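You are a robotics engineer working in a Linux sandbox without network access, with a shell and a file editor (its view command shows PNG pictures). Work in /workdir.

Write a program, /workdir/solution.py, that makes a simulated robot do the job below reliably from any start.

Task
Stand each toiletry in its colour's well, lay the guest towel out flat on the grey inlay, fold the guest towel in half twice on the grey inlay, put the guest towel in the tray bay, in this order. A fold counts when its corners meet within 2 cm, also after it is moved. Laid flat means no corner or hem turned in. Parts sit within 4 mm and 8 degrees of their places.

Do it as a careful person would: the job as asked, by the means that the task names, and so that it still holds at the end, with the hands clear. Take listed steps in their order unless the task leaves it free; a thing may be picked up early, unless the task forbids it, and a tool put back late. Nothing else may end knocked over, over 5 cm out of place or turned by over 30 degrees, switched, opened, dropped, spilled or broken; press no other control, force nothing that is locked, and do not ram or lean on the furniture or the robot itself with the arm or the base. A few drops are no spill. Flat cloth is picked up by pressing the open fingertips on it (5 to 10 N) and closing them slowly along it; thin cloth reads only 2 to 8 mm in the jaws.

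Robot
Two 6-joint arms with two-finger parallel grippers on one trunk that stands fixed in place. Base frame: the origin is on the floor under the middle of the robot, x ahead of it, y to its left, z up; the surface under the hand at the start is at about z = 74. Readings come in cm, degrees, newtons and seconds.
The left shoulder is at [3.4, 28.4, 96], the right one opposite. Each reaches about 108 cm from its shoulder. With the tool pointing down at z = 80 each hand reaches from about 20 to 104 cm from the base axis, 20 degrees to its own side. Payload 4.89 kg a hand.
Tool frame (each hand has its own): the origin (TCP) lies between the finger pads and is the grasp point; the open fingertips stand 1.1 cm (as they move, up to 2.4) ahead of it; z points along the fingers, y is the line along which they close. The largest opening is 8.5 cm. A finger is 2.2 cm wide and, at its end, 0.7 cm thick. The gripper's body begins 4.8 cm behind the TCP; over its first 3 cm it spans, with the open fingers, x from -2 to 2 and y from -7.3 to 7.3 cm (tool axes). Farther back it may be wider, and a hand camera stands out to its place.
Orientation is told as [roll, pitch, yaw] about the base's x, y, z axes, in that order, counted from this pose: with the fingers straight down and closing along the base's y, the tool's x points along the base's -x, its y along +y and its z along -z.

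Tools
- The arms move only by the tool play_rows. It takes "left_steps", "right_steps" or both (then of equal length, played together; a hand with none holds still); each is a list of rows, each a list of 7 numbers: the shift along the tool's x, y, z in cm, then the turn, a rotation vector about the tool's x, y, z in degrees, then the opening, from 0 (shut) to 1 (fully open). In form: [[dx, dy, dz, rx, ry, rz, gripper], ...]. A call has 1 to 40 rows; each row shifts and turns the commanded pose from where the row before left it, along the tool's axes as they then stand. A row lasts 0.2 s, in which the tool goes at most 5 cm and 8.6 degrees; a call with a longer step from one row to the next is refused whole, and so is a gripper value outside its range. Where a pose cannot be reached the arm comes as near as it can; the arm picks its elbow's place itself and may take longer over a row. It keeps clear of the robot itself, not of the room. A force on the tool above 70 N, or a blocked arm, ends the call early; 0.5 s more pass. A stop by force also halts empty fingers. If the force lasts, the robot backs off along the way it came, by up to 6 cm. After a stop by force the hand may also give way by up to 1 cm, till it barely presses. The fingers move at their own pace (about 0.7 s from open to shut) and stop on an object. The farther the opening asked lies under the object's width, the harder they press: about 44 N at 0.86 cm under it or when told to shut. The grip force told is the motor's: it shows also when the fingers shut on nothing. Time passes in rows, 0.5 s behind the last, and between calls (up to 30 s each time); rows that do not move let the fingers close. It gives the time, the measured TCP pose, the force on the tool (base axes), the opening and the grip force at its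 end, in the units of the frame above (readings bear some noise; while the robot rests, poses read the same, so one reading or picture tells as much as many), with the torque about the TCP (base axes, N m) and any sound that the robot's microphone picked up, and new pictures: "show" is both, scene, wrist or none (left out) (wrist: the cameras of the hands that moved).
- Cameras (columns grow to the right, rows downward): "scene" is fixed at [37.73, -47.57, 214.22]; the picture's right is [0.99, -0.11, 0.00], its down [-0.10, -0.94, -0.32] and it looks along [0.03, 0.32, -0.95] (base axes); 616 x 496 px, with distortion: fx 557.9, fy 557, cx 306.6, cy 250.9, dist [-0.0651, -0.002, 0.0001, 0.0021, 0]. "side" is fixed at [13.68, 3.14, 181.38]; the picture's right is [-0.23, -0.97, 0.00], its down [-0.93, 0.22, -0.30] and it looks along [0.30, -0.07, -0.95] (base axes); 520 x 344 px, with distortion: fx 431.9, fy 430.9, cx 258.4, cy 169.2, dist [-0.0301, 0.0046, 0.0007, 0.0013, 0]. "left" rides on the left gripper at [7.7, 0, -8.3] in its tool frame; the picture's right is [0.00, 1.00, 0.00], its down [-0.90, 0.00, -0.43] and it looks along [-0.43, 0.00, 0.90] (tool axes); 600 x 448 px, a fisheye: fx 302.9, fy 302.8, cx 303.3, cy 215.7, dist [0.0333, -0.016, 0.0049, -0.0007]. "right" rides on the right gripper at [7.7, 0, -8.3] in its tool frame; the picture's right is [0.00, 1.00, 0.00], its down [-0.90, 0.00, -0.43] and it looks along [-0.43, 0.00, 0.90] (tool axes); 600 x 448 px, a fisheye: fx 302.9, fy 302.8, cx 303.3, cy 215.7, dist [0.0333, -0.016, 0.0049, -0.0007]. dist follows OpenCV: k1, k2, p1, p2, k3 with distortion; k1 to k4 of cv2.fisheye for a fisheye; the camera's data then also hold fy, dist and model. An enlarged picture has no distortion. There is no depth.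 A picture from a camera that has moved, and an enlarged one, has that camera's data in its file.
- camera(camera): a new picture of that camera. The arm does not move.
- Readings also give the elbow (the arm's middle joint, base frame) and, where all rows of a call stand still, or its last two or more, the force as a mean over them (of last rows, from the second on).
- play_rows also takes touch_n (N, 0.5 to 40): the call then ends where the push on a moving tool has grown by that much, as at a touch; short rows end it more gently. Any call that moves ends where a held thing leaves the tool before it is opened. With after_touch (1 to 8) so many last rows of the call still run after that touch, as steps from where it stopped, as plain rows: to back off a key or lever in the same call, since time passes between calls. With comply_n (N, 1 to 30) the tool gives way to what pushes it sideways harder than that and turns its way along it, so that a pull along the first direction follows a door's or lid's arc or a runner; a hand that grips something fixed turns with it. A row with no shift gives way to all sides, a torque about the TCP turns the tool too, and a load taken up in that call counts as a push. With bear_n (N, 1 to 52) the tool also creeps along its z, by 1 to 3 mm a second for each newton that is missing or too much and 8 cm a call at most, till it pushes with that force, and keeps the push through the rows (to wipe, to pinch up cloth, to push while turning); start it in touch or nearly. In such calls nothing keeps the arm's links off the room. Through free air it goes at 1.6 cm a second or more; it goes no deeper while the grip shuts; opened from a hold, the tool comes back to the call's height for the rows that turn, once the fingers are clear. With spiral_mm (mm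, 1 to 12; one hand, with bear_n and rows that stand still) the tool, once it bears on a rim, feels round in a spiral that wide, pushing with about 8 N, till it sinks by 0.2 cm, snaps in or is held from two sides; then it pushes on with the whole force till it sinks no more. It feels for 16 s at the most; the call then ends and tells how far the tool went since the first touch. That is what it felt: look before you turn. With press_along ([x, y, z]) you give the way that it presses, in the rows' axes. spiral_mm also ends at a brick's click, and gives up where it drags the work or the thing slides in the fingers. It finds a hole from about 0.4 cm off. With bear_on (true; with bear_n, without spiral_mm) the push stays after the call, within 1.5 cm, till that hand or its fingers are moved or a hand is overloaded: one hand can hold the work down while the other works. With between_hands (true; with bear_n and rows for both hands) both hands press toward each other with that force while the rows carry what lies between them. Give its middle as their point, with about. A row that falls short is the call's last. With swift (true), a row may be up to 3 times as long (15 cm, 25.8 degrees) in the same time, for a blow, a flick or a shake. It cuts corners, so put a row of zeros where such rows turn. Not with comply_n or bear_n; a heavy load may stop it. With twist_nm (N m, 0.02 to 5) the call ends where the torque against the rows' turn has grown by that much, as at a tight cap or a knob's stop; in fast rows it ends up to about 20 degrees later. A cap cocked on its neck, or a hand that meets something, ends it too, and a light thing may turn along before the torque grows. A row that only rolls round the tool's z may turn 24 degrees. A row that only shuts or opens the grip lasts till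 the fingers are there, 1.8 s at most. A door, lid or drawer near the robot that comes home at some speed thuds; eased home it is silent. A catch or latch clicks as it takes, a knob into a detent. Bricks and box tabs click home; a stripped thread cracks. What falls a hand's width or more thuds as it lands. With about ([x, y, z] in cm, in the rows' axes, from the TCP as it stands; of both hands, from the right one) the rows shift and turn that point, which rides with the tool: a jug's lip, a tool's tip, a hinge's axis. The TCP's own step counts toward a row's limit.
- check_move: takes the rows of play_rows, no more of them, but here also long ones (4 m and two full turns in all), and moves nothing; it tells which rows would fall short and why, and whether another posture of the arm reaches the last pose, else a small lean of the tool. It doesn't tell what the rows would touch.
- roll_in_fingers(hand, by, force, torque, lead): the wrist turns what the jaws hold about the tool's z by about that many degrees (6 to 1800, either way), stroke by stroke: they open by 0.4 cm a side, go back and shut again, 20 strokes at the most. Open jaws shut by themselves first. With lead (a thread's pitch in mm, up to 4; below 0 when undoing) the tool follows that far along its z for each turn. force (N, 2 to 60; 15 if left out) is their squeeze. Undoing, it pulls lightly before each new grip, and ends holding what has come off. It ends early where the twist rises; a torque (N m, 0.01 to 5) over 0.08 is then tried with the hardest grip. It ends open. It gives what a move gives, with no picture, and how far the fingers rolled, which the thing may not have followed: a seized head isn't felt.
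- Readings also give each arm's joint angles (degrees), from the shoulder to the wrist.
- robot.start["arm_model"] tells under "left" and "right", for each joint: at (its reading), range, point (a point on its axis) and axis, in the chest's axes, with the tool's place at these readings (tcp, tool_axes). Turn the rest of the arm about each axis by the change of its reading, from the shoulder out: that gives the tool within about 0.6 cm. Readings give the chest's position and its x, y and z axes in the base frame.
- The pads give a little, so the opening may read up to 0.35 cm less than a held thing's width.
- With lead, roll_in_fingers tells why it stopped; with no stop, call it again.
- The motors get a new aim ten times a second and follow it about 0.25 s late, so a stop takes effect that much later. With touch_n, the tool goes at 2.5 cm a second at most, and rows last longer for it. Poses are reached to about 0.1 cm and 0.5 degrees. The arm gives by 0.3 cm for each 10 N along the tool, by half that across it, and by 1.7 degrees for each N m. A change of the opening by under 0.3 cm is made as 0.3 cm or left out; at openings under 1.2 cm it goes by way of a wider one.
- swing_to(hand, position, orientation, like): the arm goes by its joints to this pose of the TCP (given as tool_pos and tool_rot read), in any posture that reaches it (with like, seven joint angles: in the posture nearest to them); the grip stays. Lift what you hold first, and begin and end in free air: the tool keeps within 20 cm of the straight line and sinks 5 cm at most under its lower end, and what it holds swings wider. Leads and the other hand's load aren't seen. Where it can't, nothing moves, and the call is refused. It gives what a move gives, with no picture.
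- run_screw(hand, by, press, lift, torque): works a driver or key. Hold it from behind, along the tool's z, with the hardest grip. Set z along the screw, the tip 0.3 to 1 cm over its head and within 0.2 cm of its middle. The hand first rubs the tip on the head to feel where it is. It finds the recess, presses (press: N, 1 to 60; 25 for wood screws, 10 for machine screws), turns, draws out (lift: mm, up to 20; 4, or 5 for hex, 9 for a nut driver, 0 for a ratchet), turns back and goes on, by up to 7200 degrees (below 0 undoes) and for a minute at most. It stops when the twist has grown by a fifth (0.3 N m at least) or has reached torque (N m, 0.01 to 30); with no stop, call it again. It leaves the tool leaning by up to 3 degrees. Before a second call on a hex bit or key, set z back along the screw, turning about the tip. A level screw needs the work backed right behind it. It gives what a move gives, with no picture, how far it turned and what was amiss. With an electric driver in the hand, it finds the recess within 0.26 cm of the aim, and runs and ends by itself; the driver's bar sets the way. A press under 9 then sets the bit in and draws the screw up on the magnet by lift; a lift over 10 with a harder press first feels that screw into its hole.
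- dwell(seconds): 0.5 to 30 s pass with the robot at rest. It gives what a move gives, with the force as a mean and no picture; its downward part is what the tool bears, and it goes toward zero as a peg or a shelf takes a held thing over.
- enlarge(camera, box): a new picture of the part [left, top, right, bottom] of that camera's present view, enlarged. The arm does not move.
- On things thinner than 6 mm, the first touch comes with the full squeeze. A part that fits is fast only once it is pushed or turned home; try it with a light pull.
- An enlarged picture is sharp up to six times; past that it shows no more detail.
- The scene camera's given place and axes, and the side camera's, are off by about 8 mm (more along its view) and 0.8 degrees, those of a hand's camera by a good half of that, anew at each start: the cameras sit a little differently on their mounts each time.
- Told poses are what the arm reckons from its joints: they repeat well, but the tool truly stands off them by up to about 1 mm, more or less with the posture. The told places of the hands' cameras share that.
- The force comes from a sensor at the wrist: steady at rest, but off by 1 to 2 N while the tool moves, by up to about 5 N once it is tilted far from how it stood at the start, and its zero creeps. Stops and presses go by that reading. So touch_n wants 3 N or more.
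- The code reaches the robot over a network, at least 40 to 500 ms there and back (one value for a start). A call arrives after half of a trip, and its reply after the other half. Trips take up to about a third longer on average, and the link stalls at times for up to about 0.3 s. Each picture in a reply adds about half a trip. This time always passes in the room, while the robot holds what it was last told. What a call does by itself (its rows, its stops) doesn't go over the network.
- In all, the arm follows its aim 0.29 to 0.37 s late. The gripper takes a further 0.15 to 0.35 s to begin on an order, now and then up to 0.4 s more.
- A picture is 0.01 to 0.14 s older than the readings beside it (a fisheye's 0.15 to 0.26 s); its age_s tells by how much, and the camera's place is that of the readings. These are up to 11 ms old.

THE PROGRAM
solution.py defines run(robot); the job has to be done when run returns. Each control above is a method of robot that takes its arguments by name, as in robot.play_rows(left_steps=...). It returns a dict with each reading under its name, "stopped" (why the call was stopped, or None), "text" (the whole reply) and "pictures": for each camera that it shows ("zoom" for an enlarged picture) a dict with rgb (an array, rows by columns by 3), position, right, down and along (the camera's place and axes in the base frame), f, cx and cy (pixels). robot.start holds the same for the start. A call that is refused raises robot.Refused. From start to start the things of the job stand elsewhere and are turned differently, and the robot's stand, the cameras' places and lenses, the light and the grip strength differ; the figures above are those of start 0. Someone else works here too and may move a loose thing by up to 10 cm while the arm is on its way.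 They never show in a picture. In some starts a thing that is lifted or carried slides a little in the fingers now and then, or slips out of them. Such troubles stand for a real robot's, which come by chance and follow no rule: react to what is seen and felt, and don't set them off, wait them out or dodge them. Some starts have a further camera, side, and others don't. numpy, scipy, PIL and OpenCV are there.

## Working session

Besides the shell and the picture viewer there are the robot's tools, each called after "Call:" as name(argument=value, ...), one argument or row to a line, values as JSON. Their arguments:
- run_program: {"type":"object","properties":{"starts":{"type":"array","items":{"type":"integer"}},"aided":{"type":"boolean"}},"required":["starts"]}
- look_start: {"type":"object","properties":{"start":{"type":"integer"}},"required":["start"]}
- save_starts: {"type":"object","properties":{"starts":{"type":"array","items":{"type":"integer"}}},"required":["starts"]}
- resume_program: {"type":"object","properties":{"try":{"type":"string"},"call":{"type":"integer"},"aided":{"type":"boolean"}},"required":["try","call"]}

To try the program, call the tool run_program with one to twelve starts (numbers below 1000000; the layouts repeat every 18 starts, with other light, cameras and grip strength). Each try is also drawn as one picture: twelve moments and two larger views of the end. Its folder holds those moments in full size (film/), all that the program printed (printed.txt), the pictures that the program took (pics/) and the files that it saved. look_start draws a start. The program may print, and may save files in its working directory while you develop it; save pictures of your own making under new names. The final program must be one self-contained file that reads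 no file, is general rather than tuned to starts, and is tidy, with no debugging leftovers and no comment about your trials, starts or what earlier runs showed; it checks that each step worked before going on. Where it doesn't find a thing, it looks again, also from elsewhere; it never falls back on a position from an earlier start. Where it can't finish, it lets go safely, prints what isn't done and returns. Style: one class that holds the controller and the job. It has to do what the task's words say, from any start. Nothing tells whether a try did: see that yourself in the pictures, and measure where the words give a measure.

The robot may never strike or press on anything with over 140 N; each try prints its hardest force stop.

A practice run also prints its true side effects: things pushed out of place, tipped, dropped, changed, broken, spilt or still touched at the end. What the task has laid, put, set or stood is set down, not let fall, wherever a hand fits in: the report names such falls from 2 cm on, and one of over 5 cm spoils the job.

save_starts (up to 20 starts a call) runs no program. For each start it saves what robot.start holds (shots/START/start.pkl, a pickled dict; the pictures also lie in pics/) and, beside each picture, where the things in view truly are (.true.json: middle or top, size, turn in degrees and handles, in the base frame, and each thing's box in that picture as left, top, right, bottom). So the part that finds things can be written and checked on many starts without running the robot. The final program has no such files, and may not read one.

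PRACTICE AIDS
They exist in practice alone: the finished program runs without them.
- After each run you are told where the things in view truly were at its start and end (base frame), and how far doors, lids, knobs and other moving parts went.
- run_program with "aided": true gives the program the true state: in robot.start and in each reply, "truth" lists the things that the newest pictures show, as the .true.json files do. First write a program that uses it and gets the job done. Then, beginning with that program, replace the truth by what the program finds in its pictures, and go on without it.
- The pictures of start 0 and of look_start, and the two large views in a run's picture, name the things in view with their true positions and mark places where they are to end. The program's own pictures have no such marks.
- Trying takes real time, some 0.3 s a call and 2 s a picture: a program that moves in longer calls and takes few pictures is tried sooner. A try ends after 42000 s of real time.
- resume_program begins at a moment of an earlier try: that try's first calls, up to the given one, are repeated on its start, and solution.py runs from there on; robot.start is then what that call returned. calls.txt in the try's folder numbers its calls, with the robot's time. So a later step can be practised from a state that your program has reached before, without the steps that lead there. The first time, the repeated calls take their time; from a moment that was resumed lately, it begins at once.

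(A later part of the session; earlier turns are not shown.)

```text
truly, at the end (base frame, cm): bath oil flask middle [67.2, -50.1, 78.4], turned -176.0 degrees; mouthwash flask middle [62.4, -50.0, 78.1], turned -102.0 degrees; hand cream flask middle [57.4, -50.0, 78.0], turned 78.0 degrees; bath salts jar middle [52.6, -50.1, 77.4], turned -113.0 degrees; sun lotion flask middle [47.6, -50.1, 78.2], turned -172.0 degrees; lip balm pot middle [42.8, -50.1, 77.0], turned 154.0 degrees; guest towel middle [54.9, -38.4, 75.8], its own corners [[66.2, -31.8, 75.4], [65.8, -32.1, 74.9], [65.4, -32.4, 77.1], [65.4, -31.7, 76.3]], 25% lying open; grey inlay top [56.0, -1.0, 74.0], turned -90.0 degrees; tray bay top [55.0, -38.1, 74.6], turned -90.0 degrees; work board middle [54.2, 30.5, 74.4], turned -90.0 degrees; bath tray middle [55.0, -41.5, 75.1], turned -90.0 degrees; letter box lock of flat 7 middle [56.2, -66.0, 99.0], turned to 0.0 degrees (shut 0.0, open 90.0); letter box door of flat 8 middle [39.2, -64.6, 100.7], turned to 0.0 degrees (shut 0.0, open 88.0); letter flap of flat 8 middle [39.2, -64.6, 104.0], turned to -0.0 degrees (shut 0.0, open 80.0); letter box door of flat 7 middle [66.2, -64.6, 100.7], turned to 0.0 degrees (shut 0.0, open 88.0); letter flap of flat 7 middle [66.2, -64.6, 104.0], turned to -0.0 degrees (shut 0.0, open 80.0)
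truly, parts that move: letter flap of flat 7 turns from 0 (shut) to 80 (open) degrees: -0 at the start, -0 to -0 on the way, -0 at the end; letter box door of flat 7 turns from 0 (shut) to 88 (open) degrees: 0 at the start, 0 to 0 on the way, 0 at the end; letter box door of flat 8 turns from 0 (shut) to 88 (open) degrees: 0 at the start, 0 to 0 on the way, 0 at the end; letter flap of flat 8 turns from 0 (shut) to 80 (open) degrees: -0 at the start, -0 to -0 on the way, -0 at the end; letter box door of flat 6 turns from 0 (shut) to 88 (open) degrees: 0 at the start, 0 to 0 on the way, 0 at the end; letter flap of flat 6 turns from 0 (shut) to 80 (open) degrees: -0 at the start, -0 to -0 on the way, -0 at the end; letter box lock of flat 8 turns from 0 (shut) to 90 (open) degrees: 0 at the start, 0 to 0 on the way, 0 at the end; letter box lock of flat 7 turns from 0 (shut) to 90 (open) degrees: 0 at the start, 0 to 0 on the way, 0 at the end
see_to_towel: the corners do not meet after the second fold
lay_out: the towel's opposite corners were not found
The job is done.

start 146: the program ran to its end; ended at 1663 s after 780 calls; force stops 0; side effects: none; picture: runs/050_start146/film.png
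truly, at the start (base frame, cm): bath oil flask middle [56.0, 27.8, 78.7], turned -174.0 degrees; mouthwash flask middle [67.4, 32.8, 78.4], turned -118.0 degrees; hand cream flask middle [39.6, 27.2, 78.3], turned -12.0 degrees; bath salts jar middle [56.2, 39.4, 75.8], turned 8.0 degrees; sun lotion flask middle [50.9, 25.7, 78.5], turned 34.0 degrees; lip balm pot middle [51.3, 33.1, 77.3], turned 25.0 degrees; guest towel middle [54.6, 2.7, 76.2], its own corners [[50.7, 2.4, 74.3], [63.6, -4.8, 74.3], [65.9, 8.3, 74.3], [38.7, 3.6, 74.3]], 26% lying open; grey inlay top [56.0, -1.0, 74.0], turned -90.0 degrees; tray bay top [55.0, -38.1, 74.6], turned -90.0 degrees; letter box door of flat 7 middle [66.2, -64.6, 100.7], turned to 0.0 degrees (shut 0.0, open 88.0); bath tray middle [55.0, -41.5, 75.1], turned -90.0 degrees; letter flap of flat 7 middle [66.2, -64.6, 104.0], turned to -0.0 degrees (shut 0.0, open 80.0); work board middle [53.8, 28.8, 74.4], turned -86.0 degrees; letter box door of flat 5 middle [66.2, -64.6, 113.2], turned to 0.0 degrees (shut 0.0, open 88.0); letter box lock of flat 5 middle [56.2, -66.0, 111.5], turned to 0.0 degrees (shut 0.0, open 90.0); letter box door of flat 8 middle [39.2, -64.6, 100.7], turned to 0.0 degrees (shut 0.0, open 88.0)
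truly, at the end (base frame, cm): bath oil flask middle [67.3, -50.0, 78.4], turned 65.0 degrees; mouthwash flask middle [62.4, -50.0, 78.1], turned 145.0 degrees; hand cream flask middle [57.6, -50.0, 78.0], turned -102.0 degrees; bath salts jar middle [52.5, -49.9, 77.4], turned 8.0 degrees; sun lotion flask middle [47.6, -50.0, 78.2], turned -41.0 degrees; lip balm pot middle [42.9, -50.0, 77.0], turned -81.0 degrees; guest towel middle [55.6, -38.0, 75.8], its own corners [[66.3, -30.9, 75.5], [66.4, -31.0, 74.9], [65.6, -32.1, 76.8], [66.2, -30.5, 76.0]], 25% lying open; grey inlay top [56.0, -1.0, 74.0], turned -90.0 degrees; tray bay top [55.0, -38.1, 74.6], turned -90.0 degrees; work board middle [53.8, 28.8, 74.4], turned -86.0 degrees; bath tray middle [55.0, -41.5, 75.1], turned -90.0 degrees; letter box lock of flat 7 middle [56.2, -66.0, 99.0], turned to 0.0 degrees (shut 0.0, open 90.0); letter box door of flat 8 middle [39.2, -64.6, 100.7], turned to 0.0 degrees (shut 0.0, open 88.0); letter box door of flat 7 middle [66.2, -64.6, 100.7], turned to 0.0 degrees (shut 0.0, open 88.0); letter flap of flat 7 middle [66.2, -64.6, 104.0], turned to -0.0 degrees (shut 0.0, open 80.0); letter box lock of flat 5 middle [56.2, -66.0, 111.5], turned to 0.0 degrees (shut 0.0, open 90.0)
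truly, parts that move: letter box door of flat 7 turns from 0 (shut) to 88 (open) degrees: 0 at the start, 0 to 0 on the way, 0 at the end; letter flap of flat 7 turns from 0 (shut) to 80 (open) degrees: -0 at the start, -0 to -0 on the way, -0 at the end; letter box door of flat 5 turns from 0 (shut) to 88 (open) degrees: 0 at the start, 0 to 0 on the way, 0 at the end; letter box lock of flat 5 turns from 0 (shut) to 90 (open) degrees: 0 at the start, 0 to 0 on the way, 0 at the end; letter box door of flat 8 turns from 0 (shut) to 88 (open) degrees: 0 at the start, 0 to 0 on the way, 0 at the end; letter box lock of flat 7 turns from 0 (shut) to 90 (open) degrees: 0 at the start, 0 to 0 on the way, 0 at the end
advance_a_toiletry: the green toiletry is not where it was
lay_out: stopped in row 15 (left hand): the held thing left the tool; the commanded pose is now the measured one
lay_out: the towel shows no corner to take
lay_out: the towel shows no corner to take
lay_out: the towel shows no corner to take
see_to_towel: the corners do not meet after the first fold
lay_out: the towel shows no corner to take
The job is done.

start 147: the program ran to its end; ended at 2303 s after 956 calls; force stops 0; side effects: none; picture: runs/050_start147/film.png
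truly, at the start (base frame, cm): bath oil flask middle [58.7, 24.2, 75.4], turned -177.0 degrees; mouthwash flask middle [71.2, 24.3, 75.6], turned 0.0 degrees; hand cream flask middle [51.2, 34.6, 78.3], turned 51.0 degrees; bath salts jar middle [40.9, 39.1, 75.8], turned 90.0 degrees; sun lotion flask middle [50.0, 30.0, 78.5], turned -163.0 degrees; lip balm pot middle [59.4, 37.9, 77.3], turned -34.0 degrees; guest towel middle [63.6, 3.6, 76.4], its own corners [[59.4, 3.4, 74.3], [71.5, -4.9, 74.3], [73.5, 6.3, 74.3], [47.8, 4.5, 74.3]], 27% lying open; grey inlay top [61.0, 4.0, 74.0], turned -90.0 degrees; tray bay top [60.0, -33.1, 74.6], turned -90.0 degrees; bath tray middle [60.0, -36.5, 75.1], turned -90.0 degrees; work board middle [60.5, 34.8, 74.4], turned -90.0 degrees; letter box door of flat 7 middle [71.2, -59.6, 100.7], turned to 0.0 degrees (shut 0.0, open 88.0); letter box door of flat 6 middle [44.2, -59.6, 113.2], turned to 0.0 degrees (shut 0.0, open 88.0)
truly, at the end (base frame, cm): bath oil flask middle [72.3, -45.1, 78.4], turned 93.0 degrees; mouthwash flask middle [67.4, -45.1, 78.1], turned -64.0 degrees; hand cream flask middle [62.6, -45.1, 78.0], turned -67.0 degrees; bath salts jar middle [57.6, -45.1, 77.4], turned 71.0 degrees; sun lotion flask middle [52.7, -45.0, 78.2], turned 117.0 degrees; lip balm pot middle [47.9, -45.1, 77.0], turned -141.0 degrees; guest towel middle [59.8, -33.2, 75.8], its own corners [[70.5, -26.0, 76.2], [70.4, -27.2, 76.7], [70.3, -26.1, 75.1], [70.0, -26.0, 75.6]], 26% lying open; grey inlay top [61.0, 4.0, 74.0], turned -90.0 degrees; tray bay top [60.0, -33.1, 74.6], turned -90.0 degrees; work board middle [60.5, 34.8, 74.4], turned -90.0 degrees; bath tray middle [60.0, -36.5, 75.1], turned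 -90.0 degrees; letter box lock of flat 7 middle [61.2, -61.0, 99.0], turned to 0.0 degrees (shut 0.0, open 90.0); letter box door of flat 8 middle [44.2, -59.6, 100.7], turned to 0.0 degrees (shut 0.0, open 88.0); letter box door of flat 7 middle [71.2, -59.6, 100.7], turned to 0.0 degrees (shut 0.0, open 88.0); letter flap of flat 7 middle [71.2, -59.6, 104.0], turned to -0.0 degrees (shut 0.0, open 80.0); letter box door of flat 6 middle [44.2, -59.6, 113.2], turned to 0.0 degrees (shut 0.0, open 88.0)
truly, parts that move: letter box door of flat 7 turns from 0 (shut) to 88 (open) degrees: 0 at the start, 0 to 0 on the way, 0 at the end; letter box door of flat 6 turns from 0 (shut) to 88 (open) degrees: 0 at the start, 0 to 0 on the way, 0 at the end; letter box door of flat 8 turns from 0 (shut) to 88 (open) degrees: 0 at the start, 0 to 0 on the way, 0 at the end; letter box lock of flat 7 turns from 0 (shut) to 90 (open) degrees: 0 at the start, 0 to 0 on the way, 0 at the end; letter flap of flat 7 turns from 0 (shut) to 80 (open) degrees: -0 at the start, -0 to -0 on the way, -0 at the end
advance_a_toiletry: stopped in row 7 (left hand): the held thing left the tool; the commanded pose is now the measured one
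advance_a_toiletry: stopped in row 6 (right hand): the held thing left the tool; the commanded pose is now the measured one
see_to_towel: the towel does not lie square on the inlay
lay_out: the towel's opposite corners were not found
see_to_towel: the corners do not meet after the second fold
lay_out: the towel's opposite corners were not found
lay_out: the towel shows no corner to take
move: a wall is in the way
The job is done.

start 148: the program ran to its end; ended at 1990 s after 929 calls; force stops 0; side effects: none; picture: runs/050_start148/film.png
truly, at the start (base frame, cm): bath oil flask middle [48.4, 32.6, 78.7], turned 136.0 degrees; mouthwash flask middle [66.8, 18.4, 75.6], turned -2.0 degrees; hand cream flask middle [39.4, 30.8, 78.3], turned -172.0 degrees; bath salts jar middle [51.1, 25.3, 77.7], turned 112.0 degrees; sun lotion flask middle [56.3, 39.3, 75.2], turned -2.0 degrees; lip balm pot middle [44.1, 21.2, 75.5], turned -3.0 degrees; guest towel middle [55.7, 8.8, 76.2], its own corners [[51.8, 8.4, 74.3], [64.9, 1.2, 74.3], [66.8, 14.6, 74.3], [39.9, 9.5, 74.3]], 26% lying open; grey inlay top [56.0, -1.0, 74.0], turned -90.0 degrees; tray bay top [55.0, -38.1, 74.6], turned -90.0 degrees; work board middle [53.6, 29.9, 74.4], turned -93.0 degrees; bath tray middle [55.0, -41.5, 75.1], turned -90.0 degrees
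truly, at the end (base frame, cm): bath oil flask middle [67.3, -50.0, 78.4], turned 17.0 degrees; mouthwash flask middle [62.3, -50.0, 78.1], turned -57.0 degrees; hand cream flask middle [57.6, -50.1, 78.0], turned 99.0 degrees; bath salts jar middle [52.6, -50.0, 77.4], turned 22.0 degrees; sun lotion flask middle [47.8, -50.1, 78.2], turned 86.0 degrees; lip balm pot middle [42.8, -50.1, 77.0], turned 64.0 degrees; guest towel middle [54.8, -38.5, 75.8], its own corners [[65.0, -30.7, 76.0], [65.0, -31.8, 76.7], [65.2, -31.0, 74.9], [64.8, -31.0, 75.5]], 25% lying open; grey inlay top [56.0, -1.0, 74.0], turned -90.0 degrees; tray bay top [55.0, -38.1, 74.6], turned -90.0 degrees; work board middle [53.6, 29.9, 74.4], turned -93.0 degrees; bath tray middle [55.0, -41.5, 75.1], turned -90.0 degrees; letter box lock of flat 7 middle [56.2, -66.0, 99.0], turned to 0.0 degrees (shut 0.0, open 90.0); letter box door of flat 8 middle [39.2, -64.6, 100.7], turned to 0.0 degrees (shut 0.0, open 88.0); letter box door of flat 7 middle [66.2, -64.6, 100.7], turned to 0.0 degrees (shut 0.0, open 88.0); letter flap of flat 7 middle [66.2, -64.6, 104.0], turned to -0.0 degrees (shut 0.0, open 80.0); letter box door of flat 6 middle [39.2, -64.6, 113.2], turned to 0.0 degrees (shut 0.0, open 88.0)
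truly, parts that move: letter box door of flat 7 turns from 0 (shut) to 88 (open) degrees: 0 at the start, 0 to 0 on the way, 0 at the end; letter box door of flat 6 turns from 0 (shut) to 88 (open) degrees: 0 at the start, 0 to 0 on the way, 0 at the end; letter box lock of flat 7 turns from 0 (shut) to 90 (open) degrees: 0 at the start, 0 to 0 on the way, 0 at the end; letter box door of flat 8 turns from 0 (shut) to 88 (open) degrees: 0 at the start, 0 to 0 on the way, 0 at the end; letter flap of flat 7 turns from 0 (shut) to 80 (open) degrees: -0 at the start, -0 to -0 on the way, -0 at the end
lay_out: stopped in row 17 (left hand): the held thing left the tool; the commanded pose is now the measured one
see_to_towel: the corners do not meet after the first fold
see_to_towel: the corners do not meet after the first fold
lay_out: the towel shows no corner to take
see_to_towel: the corners have parted on the way to the bay
The job is done.

start 149: the program ran to its end; ended at 842 s after 388 calls; force stops 0; side effects: none; picture: runs/050_start149/film.png
truly, at the start (base frame, cm): bath oil flask middle [36.8, 24.6, 75.4], turned 94.0 degrees; mouthwash flask middle [68.2, 23.3, 78.4], turned -86.0 degrees; hand cream flask middle [63.0, 35.0, 75.3], turned 3.0 degrees; bath salts jar middle [70.2, 29.3, 77.7], turned 92.0 degrees; sun lotion flask middle [58.6, 15.8, 75.2], turned 13.0 degrees; lip balm pot middle [47.5, 29.2, 77.3], turned -16.0 degrees; guest towel middle [61.9, -3.5, 76.2], its own corners [[58.0, -3.9, 74.3], [71.1, -11.1, 74.3], [73.1, 2.1, 74.3], [46.1, -3.0, 74.3]], 26% lying open; grey inlay top [56.0, -6.0, 74.0], turned -90.0 degrees; tray bay top [55.0, -43.1, 74.6], turned -90.0 degrees; work board middle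 [55.6, 24.9, 74.4], turned -86.0 degrees; bath tray middle [55.0, -46.5, 75.1], turned -90.0 degrees
truly, at the end (base frame, cm): bath oil flask middle [67.3, -55.0, 78.4], turned 47.0 degrees; mouthwash flask middle [62.5, -55.0, 78.1], turned 169.0 degrees; hand cream flask middle [57.5, -55.0, 78.0], turned 26.0 degrees; bath salts jar middle [52.6, -55.1, 77.4], turned 48.0 degrees; sun lotion flask middle [47.7, -55.1, 78.2], turned -19.0 degrees; lip balm pot middle [42.8, -55.2, 77.0], turned -63.0 degrees; guest towel middle [55.4, -43.2, 75.8], its own corners [[65.5, -36.8, 76.7], [65.9, -35.7, 76.0], [66.4, -35.9, 75.4], [65.4, -36.0, 74.9]], 26% lying open; grey inlay top [56.0, -6.0, 74.0], turned -90.0 degrees; tray bay top [55.0, -43.1, 74.6], turned -90.0 degrees; work board middle [55.6, 24.9, 74.4], turned -86.0 degrees; bath tray middle [55.0, -46.5, 75.1], turned -90.0 degrees; letter box lock of flat 7 middle [56.2, -71.0, 99.0], turned to 0.0 degrees (shut 0.0, open 90.0); letter box door of flat 8 middle [39.2, -69.6, 100.7], turned to 0.0 degrees (shut 0.0, open 88.0); letter box door of flat 7 middle [66.2, -69.6, 100.7], turned to 0.0 degrees (shut 0.0, open 88.0); letter flap of flat 7 middle [66.2, -69.6, 104.0], turned to -0.0 degrees (shut 0.0, open 80.0); letter box lock of flat 8 middle [29.2, -71.0, 99.0], turned to 0.0 degrees (shut 0.0, open 90.0)
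truly, parts that move: letter box door of flat 8 turns from 0 (shut) to 88 (open) degrees: 0 at the start, 0 to 0 on the way, 0 at the end; letter box door of flat 7 turns from 0 (shut) to 88 (open) degrees: 0 at the start, 0 to 0 on the way, 0 at the end; letter box lock of flat 8 turns from 0 (shut) to 90 (open) degrees: 0 at the start, 0 to 0 on the way, 0 at the end; letter box lock of flat 7 turns from 0 (shut) to 90 (open) degrees: 0 at the start, 0 to 0 on the way, 0 at the end; letter flap of flat 7 turns from 0 (shut) to 80 (open) degrees: -0 at the start, -0 to -0 on the way, -0 at the end
advance_a_toiletry: stopped in row 6 (right hand): the held thing left the tool; the commanded pose is now the measured one
The job is done.

start 150: the program ran to its end; ended at 5429 s after 2189 calls; force stops 0; side effects: none; picture: runs/050_start150/film.png
truly, at the start (base frame, cm): bath oil flask middle [60.7, 41.7, 78.7], turned -131.0 degrees; mouthwash flask middle [74.7, 35.2, 78.4], turned -53.0 degrees; hand cream flask middle [56.3, 34.9, 78.3], turned 32.0 degrees; bath salts jar middle [67.2, 30.2, 77.7], turned 6.0 degrees; sun lotion flask middle [51.2, 35.8, 78.5], turned -8.0 degrees; lip balm pot middle [47.1, 37.7, 77.3], turned 87.0 degrees; guest towel middle [67.1, 5.2, 76.3], its own corners [[63.0, 4.8, 74.3], [74.7, -4.0, 74.3], [78.5, 9.2, 74.3], [52.8, 7.7, 74.3]], 26% lying open; grey inlay top [61.0, 4.0, 74.0], turned -90.0 degrees; tray bay top [60.0, -33.1, 74.6], turned -90.0 degrees; work board middle [60.3, 36.4, 74.4], turned -107.0 degrees; bath tray middle [60.0, -36.5, 75.1], turned -90.0 degrees; letter box door of flat 8 middle [44.2, -59.6, 100.7], turned to 0.0 degrees (shut 0.0, open 88.0); letter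 flap of flat 8 middle [44.2, -59.6, 104.0], turned to -0.0 degrees (shut 0.0, open 80.0); letter box lock of flat 7 middle [61.2, -61.0, 99.0], turned to 0.0 degrees (shut 0.0, open 90.0)
truly, at the end (base frame, cm): bath oil flask middle [72.7, -45.9, 78.4], turned 93.0 degrees; mouthwash flask middle [67.7, -45.8, 78.1], turned -128.0 degrees; hand cream flask middle [62.9, -45.7, 78.0], turned -44.0 degrees; bath salts jar middle [58.0, -45.7, 77.4], turned -68.0 degrees; sun lotion flask middle [53.1, -45.6, 78.2], turned -113.0 degrees; lip balm pot middle [48.1, -45.5, 77.0], turned -17.0 degrees; guest towel middle [64.7, -9.3, 75.8], its own corners [[64.7, -11.3, 74.3], [60.1, -8.4, 74.2], [59.8, -5.5, 74.3], [57.8, -4.0, 75.1]], 24% lying open; grey inlay top [61.0, 4.0, 74.0], turned -90.0 degrees; tray bay top [60.6, -33.7, 74.6], turned -91.0 degrees; work board middle [60.8, 36.5, 74.4], turned -105.0 degrees; bath tray middle [60.5, -37.1, 75.1], turned -91.0 degrees; letter box lock of flat 7 middle [61.2, -61.0, 99.0], turned to 0.0 degrees (shut 0.0, open 90.0); letter box door of flat 8 middle [44.2, -59.6, 100.7], turned to 0.0 degrees (shut 0.0, open 88.0); letter flap of flat 8 middle [44.2, -59.6, 104.0], turned to -0.0 degrees (shut 0.0, open 80.0); letter box door of flat 7 middle [71.2, -59.6, 100.7], turned to 0.0 degrees (shut 0.0, open 88.0); letter flap of flat 7 middle [71.2, -59.6, 104.0], turned to -0.0 degrees (shut 0.0, open 80.0)
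truly, parts that move: letter box door of flat 8 turns from 0 (shut) to 88 (open) degrees: 0 at the start, 0 to 0 on the way, 0 at the end; letter flap of flat 8 turns from 0 (shut) to 80 (open) degrees: -0 at the start, -0 to -0 on the way, -0 at the end; letter box lock of flat 7 turns from 0 (shut) to 90 (open) degrees: 0 at the start, 0 to 0 on the way, 0 at the end; letter box door of flat 7 turns from 0 (shut) to 88 (open) degrees: 0 at the start, 0 to 0 on the way, 0 at the end; letter flap of flat 7 turns from 0 (shut) to 80 (open) degrees: -0 at the start, -0 to -0 on the way, -0 at the end; letter box door of flat 5 turns from 0 (shut) to 88 (open) degrees: 0 at the start, 0 to 0 on the way, 0 at the end; letter box door of flat 6 turns from 0 (shut) to 88 (open) degrees: 0 at the start, 0 to 0 on the way, 0 at the end; letter flap of flat 6 turns from 0 (shut) to 80 (open) degrees: -0 at the start, -0 to -0 on the way, -0 at the end
lay_out: the towel shows no corner to take
lay_out: the towel shows no corner to take
see_to_towel: a wall is in the way
lay_out: stopped in row 17 (left hand): the held thing left the tool; the commanded pose is now the measured one
see_to_towel: the corners do not meet after the second fold
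lay_out: the towel shows no corner to take
lay_out: the towel shows no corner to take
see_to_towel: a wall is in the way
see_to_towel: the towel does not lie square on the inlay
lay_out: the towel shows no corner to take
see_to_towel: a wall is in the way
lay_out: the left hand has no good hold of the towel
lay_out: the left hand has no good hold of the towel
see_to_towel: the corners do not meet after the second fold
lay_out: the towel's opposite corners were not found
lay_out: the left hand has no good hold of the towel
see_to_towel: a wall is in the way
lay_out: the towel's opposite corners were not found
lay_out: the towel shows no corner to take
see_to_towel: a wall is in the way
Not done: the towel, folded twice, in the bay

start 151: the program ran to its end; ended at 1716 s after 696 calls; force stops 0; side effects: none; picture: runs/050_start151/film.png
truly, at the start (base frame, cm): bath oil flask middle [58.3, 28.8, 78.7], turned 75.0 degrees; mouthwash flask middle [70.1, 34.3, 78.4], turned 103.0 degrees; hand cream flask middle [37.8, 25.7, 75.3], turned 96.0 degrees; bath salts jar middle [70.5, 25.0, 77.7], turned -80.0 degrees; sun lotion flask middle [61.1, 23.5, 78.5], turned -70.0 degrees; lip balm pot middle [45.0, 35.0, 75.5], turned -174.0 degrees; guest towel middle [61.9, 4.5, 76.3], its own corners [[57.8, 4.7, 74.3], [69.3, -4.7, 74.3], [73.8, 8.1, 74.3], [46.2, 7.2, 74.3]], 26% lying open; grey inlay top [56.0, -1.0, 74.0], turned -90.0 degrees; tray bay top [55.0, -38.1, 74.6], turned -90.0 degrees; work board middle [56.1, 28.0, 74.4], turned -84.0 degrees; bath tray middle [55.0, -41.5, 75.1], turned -90.0 degrees
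truly, at the end (base frame, cm): bath oil flask middle [67.3, -50.0, 78.4], turned -46.0 degrees; mouthwash flask middle [62.4, -50.0, 78.1], turned -17.0 degrees; hand cream flask middle [57.5, -50.1, 78.0], turned -59.0 degrees; bath salts jar middle [52.5, -50.1, 77.4], turned -75.0 degrees; sun lotion flask middle [47.6, -50.0, 78.2], turned -138.0 degrees; lip balm pot middle [42.9, -50.0, 77.0], turned -139.0 degrees; guest towel middle [55.3, -38.3, 75.8], its own corners [[66.1, -31.6, 74.9], [65.9, -31.6, 75.5], [66.3, -31.4, 76.0], [66.2, -32.6, 76.7]], 25% lying open; grey inlay top [56.0, -1.0, 74.0], turned -90.0 degrees; tray bay top [55.0, -38.1, 74.6], turned -90.0 degrees; work board middle [54.2, 28.0, 74.4], turned -84.0 degrees; bath tray middle [55.0, -41.5, 75.1], turned -90.0 degrees; letter box lock of flat 7 middle [56.2, -66.0, 99.0], turned to 0.0 degrees (shut 0.0, open 90.0); letter box door of flat 8 middle [39.2, -64.6, 100.7], turned to 0.0 degrees (shut 0.0, open 88.0); letter box door of flat 7 middle [66.2, -64.6, 100.7], turned to 0.0 degrees (shut 0.0, open 88.0); letter flap of flat 7 middle [66.2, -64.6, 104.0], turned to -0.0 degrees (shut 0.0, open 80.0)
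truly, parts that move: letter box door of flat 7 turns from 0 (shut) to 88 (open) degrees: 0 at the start, 0 to 0 on the way, 0 at the end; letter box lock of flat 7 turns from 0 (shut) to 90 (open) degrees: 0 at the start, 0 to 0 on the way, 0 at the end; letter box door of flat 8 turns from 0 (shut) to 88 (open) degrees: 0 at the start, 0 to 0 on the way, 0 at the end; letter flap of flat 8 turns from 0 (shut) to 80 (open) degrees: -0 at the start, -0 to -0 on the way, -0 at the end; letter flap of flat 7 turns from 0 (shut) to 80 (open) degrees: -0 at the start, -0 to -0 on the way, -0 at the end; letter box door of flat 5 turns from 0 (shut) to 88 (open) degrees: 0 at the start, 0 to 0 on the way, 0 at the end
advance_a_toiletry: stopped in row 13 (right hand): the held thing left the tool; the commanded pose is now the measured one
advance_a_toiletry: stopped in row 15 (right hand): the held thing left the tool; the commanded pose is now the measured one
advance_a_toiletry: stopped in row 5 (left hand): the held thing left the tool; the commanded pose is now the measured one
lay_out: the left hand has no good hold of the towel
see_to_towel: the corners do not meet after the second fold
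lay_out: the towel shows no corner to take
The job is done.

start 152: the program ran to its end; ended at 1907 s after 893 calls; force stops 0; side effects: none; picture: runs/050_start152/film.png
truly, at the start (base frame, cm): bath oil flask middle [48.4, 30.8, 78.7], turned -147.0 degrees; mouthwash flask middle [35.2, 22.9, 75.6], turned -64.0 degrees; hand cream flask middle [52.1, 25.6, 78.3], turned 118.0 degrees; bath salts jar middle [69.7, 35.8, 77.7], turned 45.0 degrees; sun lotion flask middle [42.4, 35.7, 78.5], turned -117.0 degrees; lip balm pot middle [57.9, 33.4, 77.3], turned -45.0 degrees; guest towel middle [60.2, 1.9, 76.3], its own corners [[56.2, 1.1, 74.3], [69.5, -5.1, 74.3], [69.2, 5.7, 74.3], [44.4, 1.1, 74.3]], 27% lying open; grey inlay top [56.0, -1.0, 74.0], turned -90.0 degrees; tray bay top [55.0, -38.1, 74.6], turned -90.0 degrees; bath tray middle [55.0, -41.5, 75.1], turned -90.0 degrees; letter box door of flat 7 middle [66.2, -64.6, 100.7], turned to 0.0 degrees (shut 0.0, open 88.0); work board middle [55.0, 30.5, 74.4], turned -90.0 degrees; letter flap of flat 7 middle [66.2, -64.6, 104.0], turned to -0.0 degrees (shut 0.0, open 80.0); letter box door of flat 5 middle [66.2, -64.6, 113.2], turned to 0.0 degrees (shut 0.0, open 88.0); letter box door of flat 8 middle [39.2, -64.6, 100.7], turned to 0.0 degrees (shut 0.0, open 88.0); blue shorts middle [104.7, 33.4, 78.1], its own corners (two of the hem, then the upper outer ends) [[98.9, 35.4, 74.2], [100.0, 24.0, 74.1], [110.4, 23.4, 74.2], [112.5, 36.2, 75.8]], the middle of its top edge [106.1, 27.3, 74.1], 15% lying open
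truly, at the end (base frame, cm): bath oil flask middle [67.2, -50.0, 78.4], turned 92.0 degrees; mouthwash flask middle [62.3, -50.0, 78.1], turned -154.0 degrees; hand cream flask middle [57.4, -49.9, 78.0], turned 28.0 degrees; bath salts jar middle [52.5, -50.0, 77.4], turned -90.0 degrees; sun lotion flask middle [47.6, -50.0, 78.2], turned -132.0 degrees; lip balm pot middle [42.8, -50.0, 77.0], turned -150.0 degrees; guest towel middle [55.3, -38.0, 75.9], its own corners [[66.4, -31.3, 74.9], [65.7, -31.3, 75.5], [66.2, -31.2, 76.2], [66.2, -32.2, 76.6]], 25% lying open; grey inlay top [56.0, -1.0, 74.0], turned -90.0 degrees; tray bay top [55.0, -38.1, 74.6], turned -90.0 degrees; work board middle [55.0, 30.5, 74.4], turned -90.0 degrees; bath tray middle [55.0, -41.5, 75.1], turned -90.0 degrees; letter box lock of flat 7 middle [56.2, -66.0, 99.0], turned to 0.0 degrees (shut 0.0, open 90.0); letter box door of flat 8 middle [39.2, -64.6, 100.7], turned to 0.0 degrees (shut 0.0, open 88.0); letter box door of flat 7 middle [66.2, -64.6, 100.7], turned to 0.0 degrees (shut 0.0, open 88.0); letter flap of flat 7 middle [66.2, -64.6, 104.0], turned to -0.0 degrees (shut 0.0, open 80.0); letter box door of flat 5 middle [66.2, -64.6, 113.2], turned to 0.0 degrees (shut 0.0, open 88.0)
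truly, parts that move: letter box door of flat 7 turns from 0 (shut) to 88 (open) degrees: 0 at the start, 0 to 0 on the way, 0 at the end; letter flap of flat 7 turns from 0 (shut) to 80 (open) degrees: -0 at the start, -0 to -0 on the way, -0 at the end; letter box door of flat 5 turns from 0 (shut) to 88 (open) degrees: 0 at the start, 0 to 0 on the way, 0 at the end; letter box door of flat 8 turns from 0 (shut) to 88 (open) degrees: 0 at the start, 0 to 0 on the way, 0 at the end; letter box lock of flat 7 turns from 0 (shut) to 90 (open) degrees: 0 at the start, 0 to 0 on the way, 0 at the end
see_to_towel: the corners have parted on the way to the bay
see_to_towel: the corners do not meet after the first fold
lay_out: the towel's opposite corners were not found
The job is done.

start 153: the program ran to its end; ended at 1444 s after 603 calls; force stops 0; side effects: none; picture: runs/050_start153/film.png
truly, at the start (base frame, cm): bath oil flask middle [53.2, 35.2, 78.7], turned -39.0 degrees; mouthwash flask middle [45.3, 32.6, 78.4], turned 102.0 degrees; hand cream flask middle [60.8, 34.1, 78.3], turned -69.0 degrees; bath salts jar middle [60.3, 19.1, 75.8], turned -5.0 degrees; sun lotion flask middle [41.4, 27.0, 78.5], turned -125.0 degrees; lip balm pot middle [49.9, 25.7, 77.3], turned -22.0 degrees; guest towel middle [58.4, -3.2, 76.3], its own corners [[54.3, -3.3, 74.4], [66.2, -12.3, 74.3], [69.7, 1.4, 74.3], [42.6, -1.8, 74.3]], 26% lying open; grey inlay top [56.0, -1.0, 74.0], turned -90.0 degrees; tray bay top [55.0, -38.1, 74.6], turned -90.0 degrees; work board middle [53.0, 29.8, 74.4], turned -88.0 degrees; bath tray middle [55.0, -41.5, 75.1], turned -90.0 degrees
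truly, at the end (base frame, cm): bath oil flask middle [67.3, -50.0, 78.4], turned 171.0 degrees; mouthwash flask middle [62.4, -50.0, 78.1], turned 11.0 degrees; hand cream flask middle [57.6, -50.0, 78.0], turned 171.0 degrees; bath salts jar middle [52.6, -49.9, 77.4], turned 10.0 degrees; sun lotion flask middle [47.7, -50.0, 78.2], turned 160.0 degrees; lip balm pot middle [42.8, -49.9, 77.0], turned 134.0 degrees; guest towel middle [54.7, -37.9, 75.8], its own corners [[65.6, -30.5, 76.3], [65.1, -32.0, 76.9], [65.5, -31.0, 75.2], [65.1, -31.0, 75.7]], 27% lying open; grey inlay top [56.0, -1.0, 74.0], turned -90.0 degrees; tray bay top [55.0, -38.0, 74.6], turned -90.0 degrees; work board middle [53.0, 29.8, 74.4], turned -88.0 degrees; bath tray middle [55.0, -41.5, 75.1], turned -90.0 degrees; letter box door of flat 7 middle [66.2, -64.6, 100.7], turned to 0.0 degrees (shut 0.0, open 88.0); letter flap of flat 7 middle [66.2, -64.6, 104.0], turned to -0.0 degrees (shut 0.0, open 80.0)
truly, parts that move: letter box door of flat 7 turns from 0 (shut) to 88 (open) degrees: 0 at the start, 0 to 0 on the way, 0 at the end; letter box lock of flat 7 turns from 0 (shut) to 90 (open) degrees: 0 at the start, 0 to 0 on the way, 0 at the end; letter box door of flat 8 turns from 0 (shut) to 88 (open) degrees: 0 at the start, 0 to 0 on the way, 0 at the end; letter flap of flat 7 turns from 0 (shut) to 80 (open) degrees: -0 at the start, -0 to -0 on the way, -0 at the end
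advance_a_toiletry: the green toiletry is not where it was
see_to_towel: the corners have parted on the way to the bay
The job is done.
```

View /workdir/runs/050_start150/film.png

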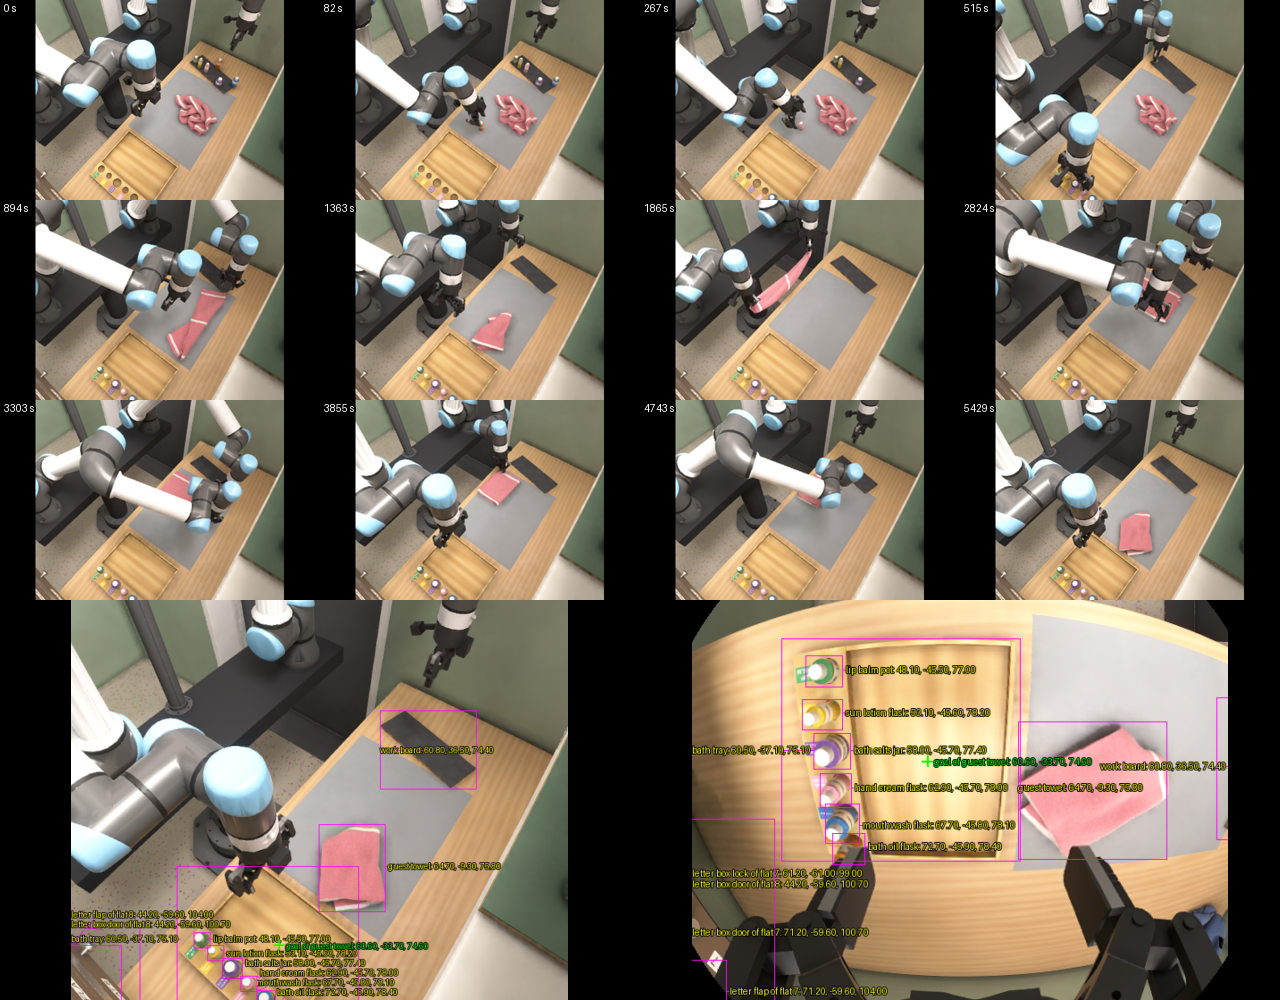

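```bash
cd /workdir; ls runs/050_start150 | head; ls runs/050_start150/pics | wc -l; ls runs/050_start150/pics | head -5;  sed -n 1,12p runs/050_start150/calls.txt | cut -c1-300
```

```text
calls.txt
film
film.png
pics
printed.txt
solution.py
916
000_left.json
000_left.png
000_right.json
000_right.png
000_scene.json
1 1.7 s play_rows
2 2.0 s camera
3 2.7 s camera
4 6.5 s play_rows
5 6.8 s camera
6 7.5 s camera
7 11.6 s play_rows
8 11.9 s camera
9 12.6 s camera
10 16.4 s play_rows
11 16.7 s camera
12 17.3 s camera
```

```bash
cd /workdir && cat dev/w_dev.py; echo -----; cat dev/w_u.py; echo ----; cat dev/t_reach.py
```

```text
import pickle, time, traceback, builtins, base64
np.set_printoptions(precision=2, suppress=True, linewidth=250)
def print(*a):
    with open('log.txt', 'a') as f: builtins.print(*a, file=f)
def f1(x, n=1): return ','.join(('%.*f' % (n, v)) for v in np.ravel(x))
NAMES={'green':'lip balm pot','yellow':'sun lotion flask','purple':'bath salts jar','pink':'hand cream flask','blue':'mouthwash flask','orange':'bath oil flask'}
MAXLAYS = 5
class Dev(Housekeeper):
    n = 0; T = {}; calls = 0; t0 = time.time(); fails = 0
    def where(self):
        return '>'.join([f.name for f in traceback.extract_stack()[:-2] if hasattr(Housekeeper, f.name) and f.name not in ('attempt', 'move', 'play') and f.lineno < Dev.where.__code__.co_firstlineno][-3:])
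    def look(self, hand):
        r = self.robot.camera(camera=hand); p = r['pictures'][hand]; self.calls += 1
        for t in r.get('truth') or []: self.T[t['name']] = t
        self.n += 1
        pickle.dump(dict(hand=hand, pic={k: x for k, x in p.items() if k != 'rgb'}, png=cv2.imencode('.png', p['rgb'])[1], reading={k: x for k, x in self.reading.items() if k != 'pictures'}, origin=self.origin, mount=self.mount_error, grey=self.grey, truth=r.get('truth'), arm=self.robot.start['arm_model'], where=self.where(),
                         state=dict(tray=self.tray, seated=self.seated), board=np.packbits(self.board)), open('v%03d.pkl' % self.n, 'wb'))
        tw = [t for t in r.get('truth') or [] if t['name'] == 'guest towel']
        print('  #%d V%d' % (self.calls, self.n), hand, self.where())
        if tw and len(self.seated) == 6: self.true_towel(tw[0])
        return self.view_of(hand, p)
    def true_towel(self, t, tag=''):
        C = np.array(t['own_corners']) - self.origin; s = 'TRUE %s %s top %.1f open %s' % (tag, ' | '.join(f1(c) for c in C), t['top_z'] - 74, t['lies_open'])
        if s != getattr(self, 'lasts', ''): print(s, {k: x for k, x in t.items() if k not in ('name', 'centre', 'top_z', 'own_corners', 'lies_open', 'corners', 'box')} or '')
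        self.lasts = s; return C
    def scene(self, tag=''):
        r = self.robot.camera(camera='scene'); self.calls += 1; self.n += 1
        cv2.imwrite('s%03d.png' % self.n, r['pictures']['scene']['rgb'][..., ::-1]); print('  #%d S%d' % (self.calls, self.n), tag)
        tw = [t for t in r.get('truth') or [] if t['name'] == 'guest towel']
        if tw: return self.true_towel(tw[0], tag)
    def play(self, rows, **o):
        s = super().play(rows, **o); self.calls += (len(next(iter(rows.values()))) + 39) // 40
        print('  #%d t%.0f' % (self.calls, self.reading['t']), self.where(), *['%s %s/%s F%s w%.2f/%.0f' % (h[0].upper(), f1(self.pose(h)[0]), f1(self.coordinates(h, *self.pose(h))[3:], 0), f1(self.force(h), 0), self.width(h), self.reading[h + '_finger_force']) for h in rows], (s or '')[:90], *[l for l in self.reading['text'].splitlines() if 'sound' in l or 'spiral' in l or 'felt' in l or 'heard' in l or 'short' in l or 'reach' in l])
        return s
    def err(self, b):
        t = self.T.get(NAMES[b.name])
        return '' if not t else 'err %s tilt %s/%.0f' % (f1(b.foot + b.axis * TOILETRIES[b.name].height / 2 + self.origin - t['centre'], 2), t.get('tilt'), np.degrees(np.arccos(min(b.axis[2], 1))))
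    def survey(self):
        super().survey()
        print('SURVEY tray', self.tray, sorted(self.seated), *['%s %s' % (n, self.err(b)) for n, b in self.bottles.items() if n not in self.seated], 'real %.0f' % (time.time() - self.t0))
    def take(self, plan, *a):
        print('TAKE', plan.hand, plan.bottle, '->', plan.goal.foot, plan.goal.axis, 'cost %.1f' % plan.cost, plan.slack)
        super().take(plan, *a); print('TOOK', self.err(self.carried(plan.hand)))
    def allow_for_slide(self, hand):
        a = self.held[hand].foot; super().allow_for_slide(hand); print('SLIDE', self.held[hand].foot - a, self.err(self.carried(hand)))
    def let_go(self, hand):
        b = self.carried(hand); print('LETGO', b.name, b.foot, 'well', b.foot - self.well(b.name)); super().let_go(hand)
    def towel_corners(self):
        c = super().towel_corners(); print('SEEN area %.0f' % (self.towel.sum() * CELL ** 2), ' | '.join('%s %.0f f%.1f s%.1f' % (f1(k.tip), bearing(k.inward), k.flaw, k.short_hem_right) for k in c)); return c
    def squared(self, *a):
        q = super().squared(*a); O = self.outline(); W = rectangle([0, 0], 1)
        tips = O[np.argmax(O @ W.T, axis=0)] + .16 * W; shape = map_polygon(tips)
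        print('SQUARED', q is not None, 'sides', f1(span(tips, np.roll(tips, -1, axis=0))), 'out %.1f in %.1f' % (distance_from(shape)[self.towel].max(), distance_from(~shape)[~self.towel].max())); return q
    def release(self, *a):
        if len(self.seated) == 6: print('TIPS', *[f1(self.fingertips(k)) for k in HANDS])
        super().release(*a)
    lays = 0
    def lay_out(self, c):
        self.lays += 1; assert self.lays <= MAXLAYS; super().lay_out(c)
    def tension(self):
        t = super().tension(); print('TENSION %.1f at %.1f' % (t, span(self.pose('left')[0], self.pose('right')[0]))); return t
    def attempt(self, step, *a, **o):
        ok = super().attempt(step, *a, **o)
        if not ok: self.fails += 1; print('FAILED', step.__name__)
        return ok
def run(robot):
    h = Dev(robot); ok = None
    if STATE and robot.start['t'] > 1:
        if 'left_tool_pos' not in robot.start: raise SystemExit('resume at a move')
        import zlib
        _, call, d = min(((abs(t - robot.start['t']) + 5 * span(robot.start[{'L': 'left', 'R': 'right'}[k] + '_tool_pos'] - d['origin'], p), c, d) for d in pickle.loads(zlib.decompress(base64.b64decode(STATE))) for c, t, k, p in d['moves']), key=lambda x: x[0])
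        robot.start['arm_model'] = d['arm']; d['call'] = call; h.source = d['run']; print('RESUMED', d['run'], call, _)
        h.origin, h.mount_error, h.grey, h.tray = d['origin'], d['mount'], d['grey'], d['state']['tray']
        if 'board' in d: h.board = np.unpackbits(d['board'])[:h.board.size].reshape(MAP_SHAPE) > 0
        h.seated = set(TOILETRIES); h.bottles = {n: Bottle(n, h.well(n), UP) for n in h.seated}; h.calls = d['call']
        h.opening = {k: 0 if h.reading[k + '_finger_force'] > 5 else min(h.width(k), OPEN) for k in HANDS}
    try: ok = main(h)
    except Exception: print(traceback.format_exc()); builtins.print(traceback.format_exc()[-200:])
    builtins.print(ok, 'fails', h.fails, 'real %.0f' % (time.time() - h.t0))
-----
def main(h):
    if h.tray is None:
        h.calibrate(30); h.stand_toiletries()
    h.unfold(h.inspect_towel()); h.lay_out(); h.inspect_towel()
----
from off import *
from multiprocessing import Pool
h,vs=load('/workdir/runs/042_start39',[9,10,11,12,13]); h.find_tray(vs[-1]); h.see_towel(vs,2); h.find_board(vs)
def job(a):
    name,x,y,hd=a; k=TOILETRIES[name]; ax=turn(UP,hd)[:,0]; g=map_value(h.ground(),np.array([x,y]))
    b=Bottle(name,np.array([x,y,g+k.radius])-ax*k.height/2,ax); h.bottles={name:b}; t=time.time(); p=h.plan_for(b)
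    return ('.' if not p else 'E' if abs(p.held.axis[1])>.7 else 'U' if p.goal.axis[2]>.9 else 'L'),time.time()-t
if __name__=='__main__':
    Y=eval(sys.argv[2]); X=eval(sys.argv[1]); H=range(0,360,45); T=[]
    for name in sys.argv[3:]:
        for y in Y:
            r=Pool(2).map(job,[(name,x,y,hd) for x in X for hd in H]); T+=[t for _,t in r]; s=''.join(c for c,_ in r)
            print(name,y,' '.join(s[i:i+8] for i in range(0,len(s),8)))
    print('max t',max(T))
```

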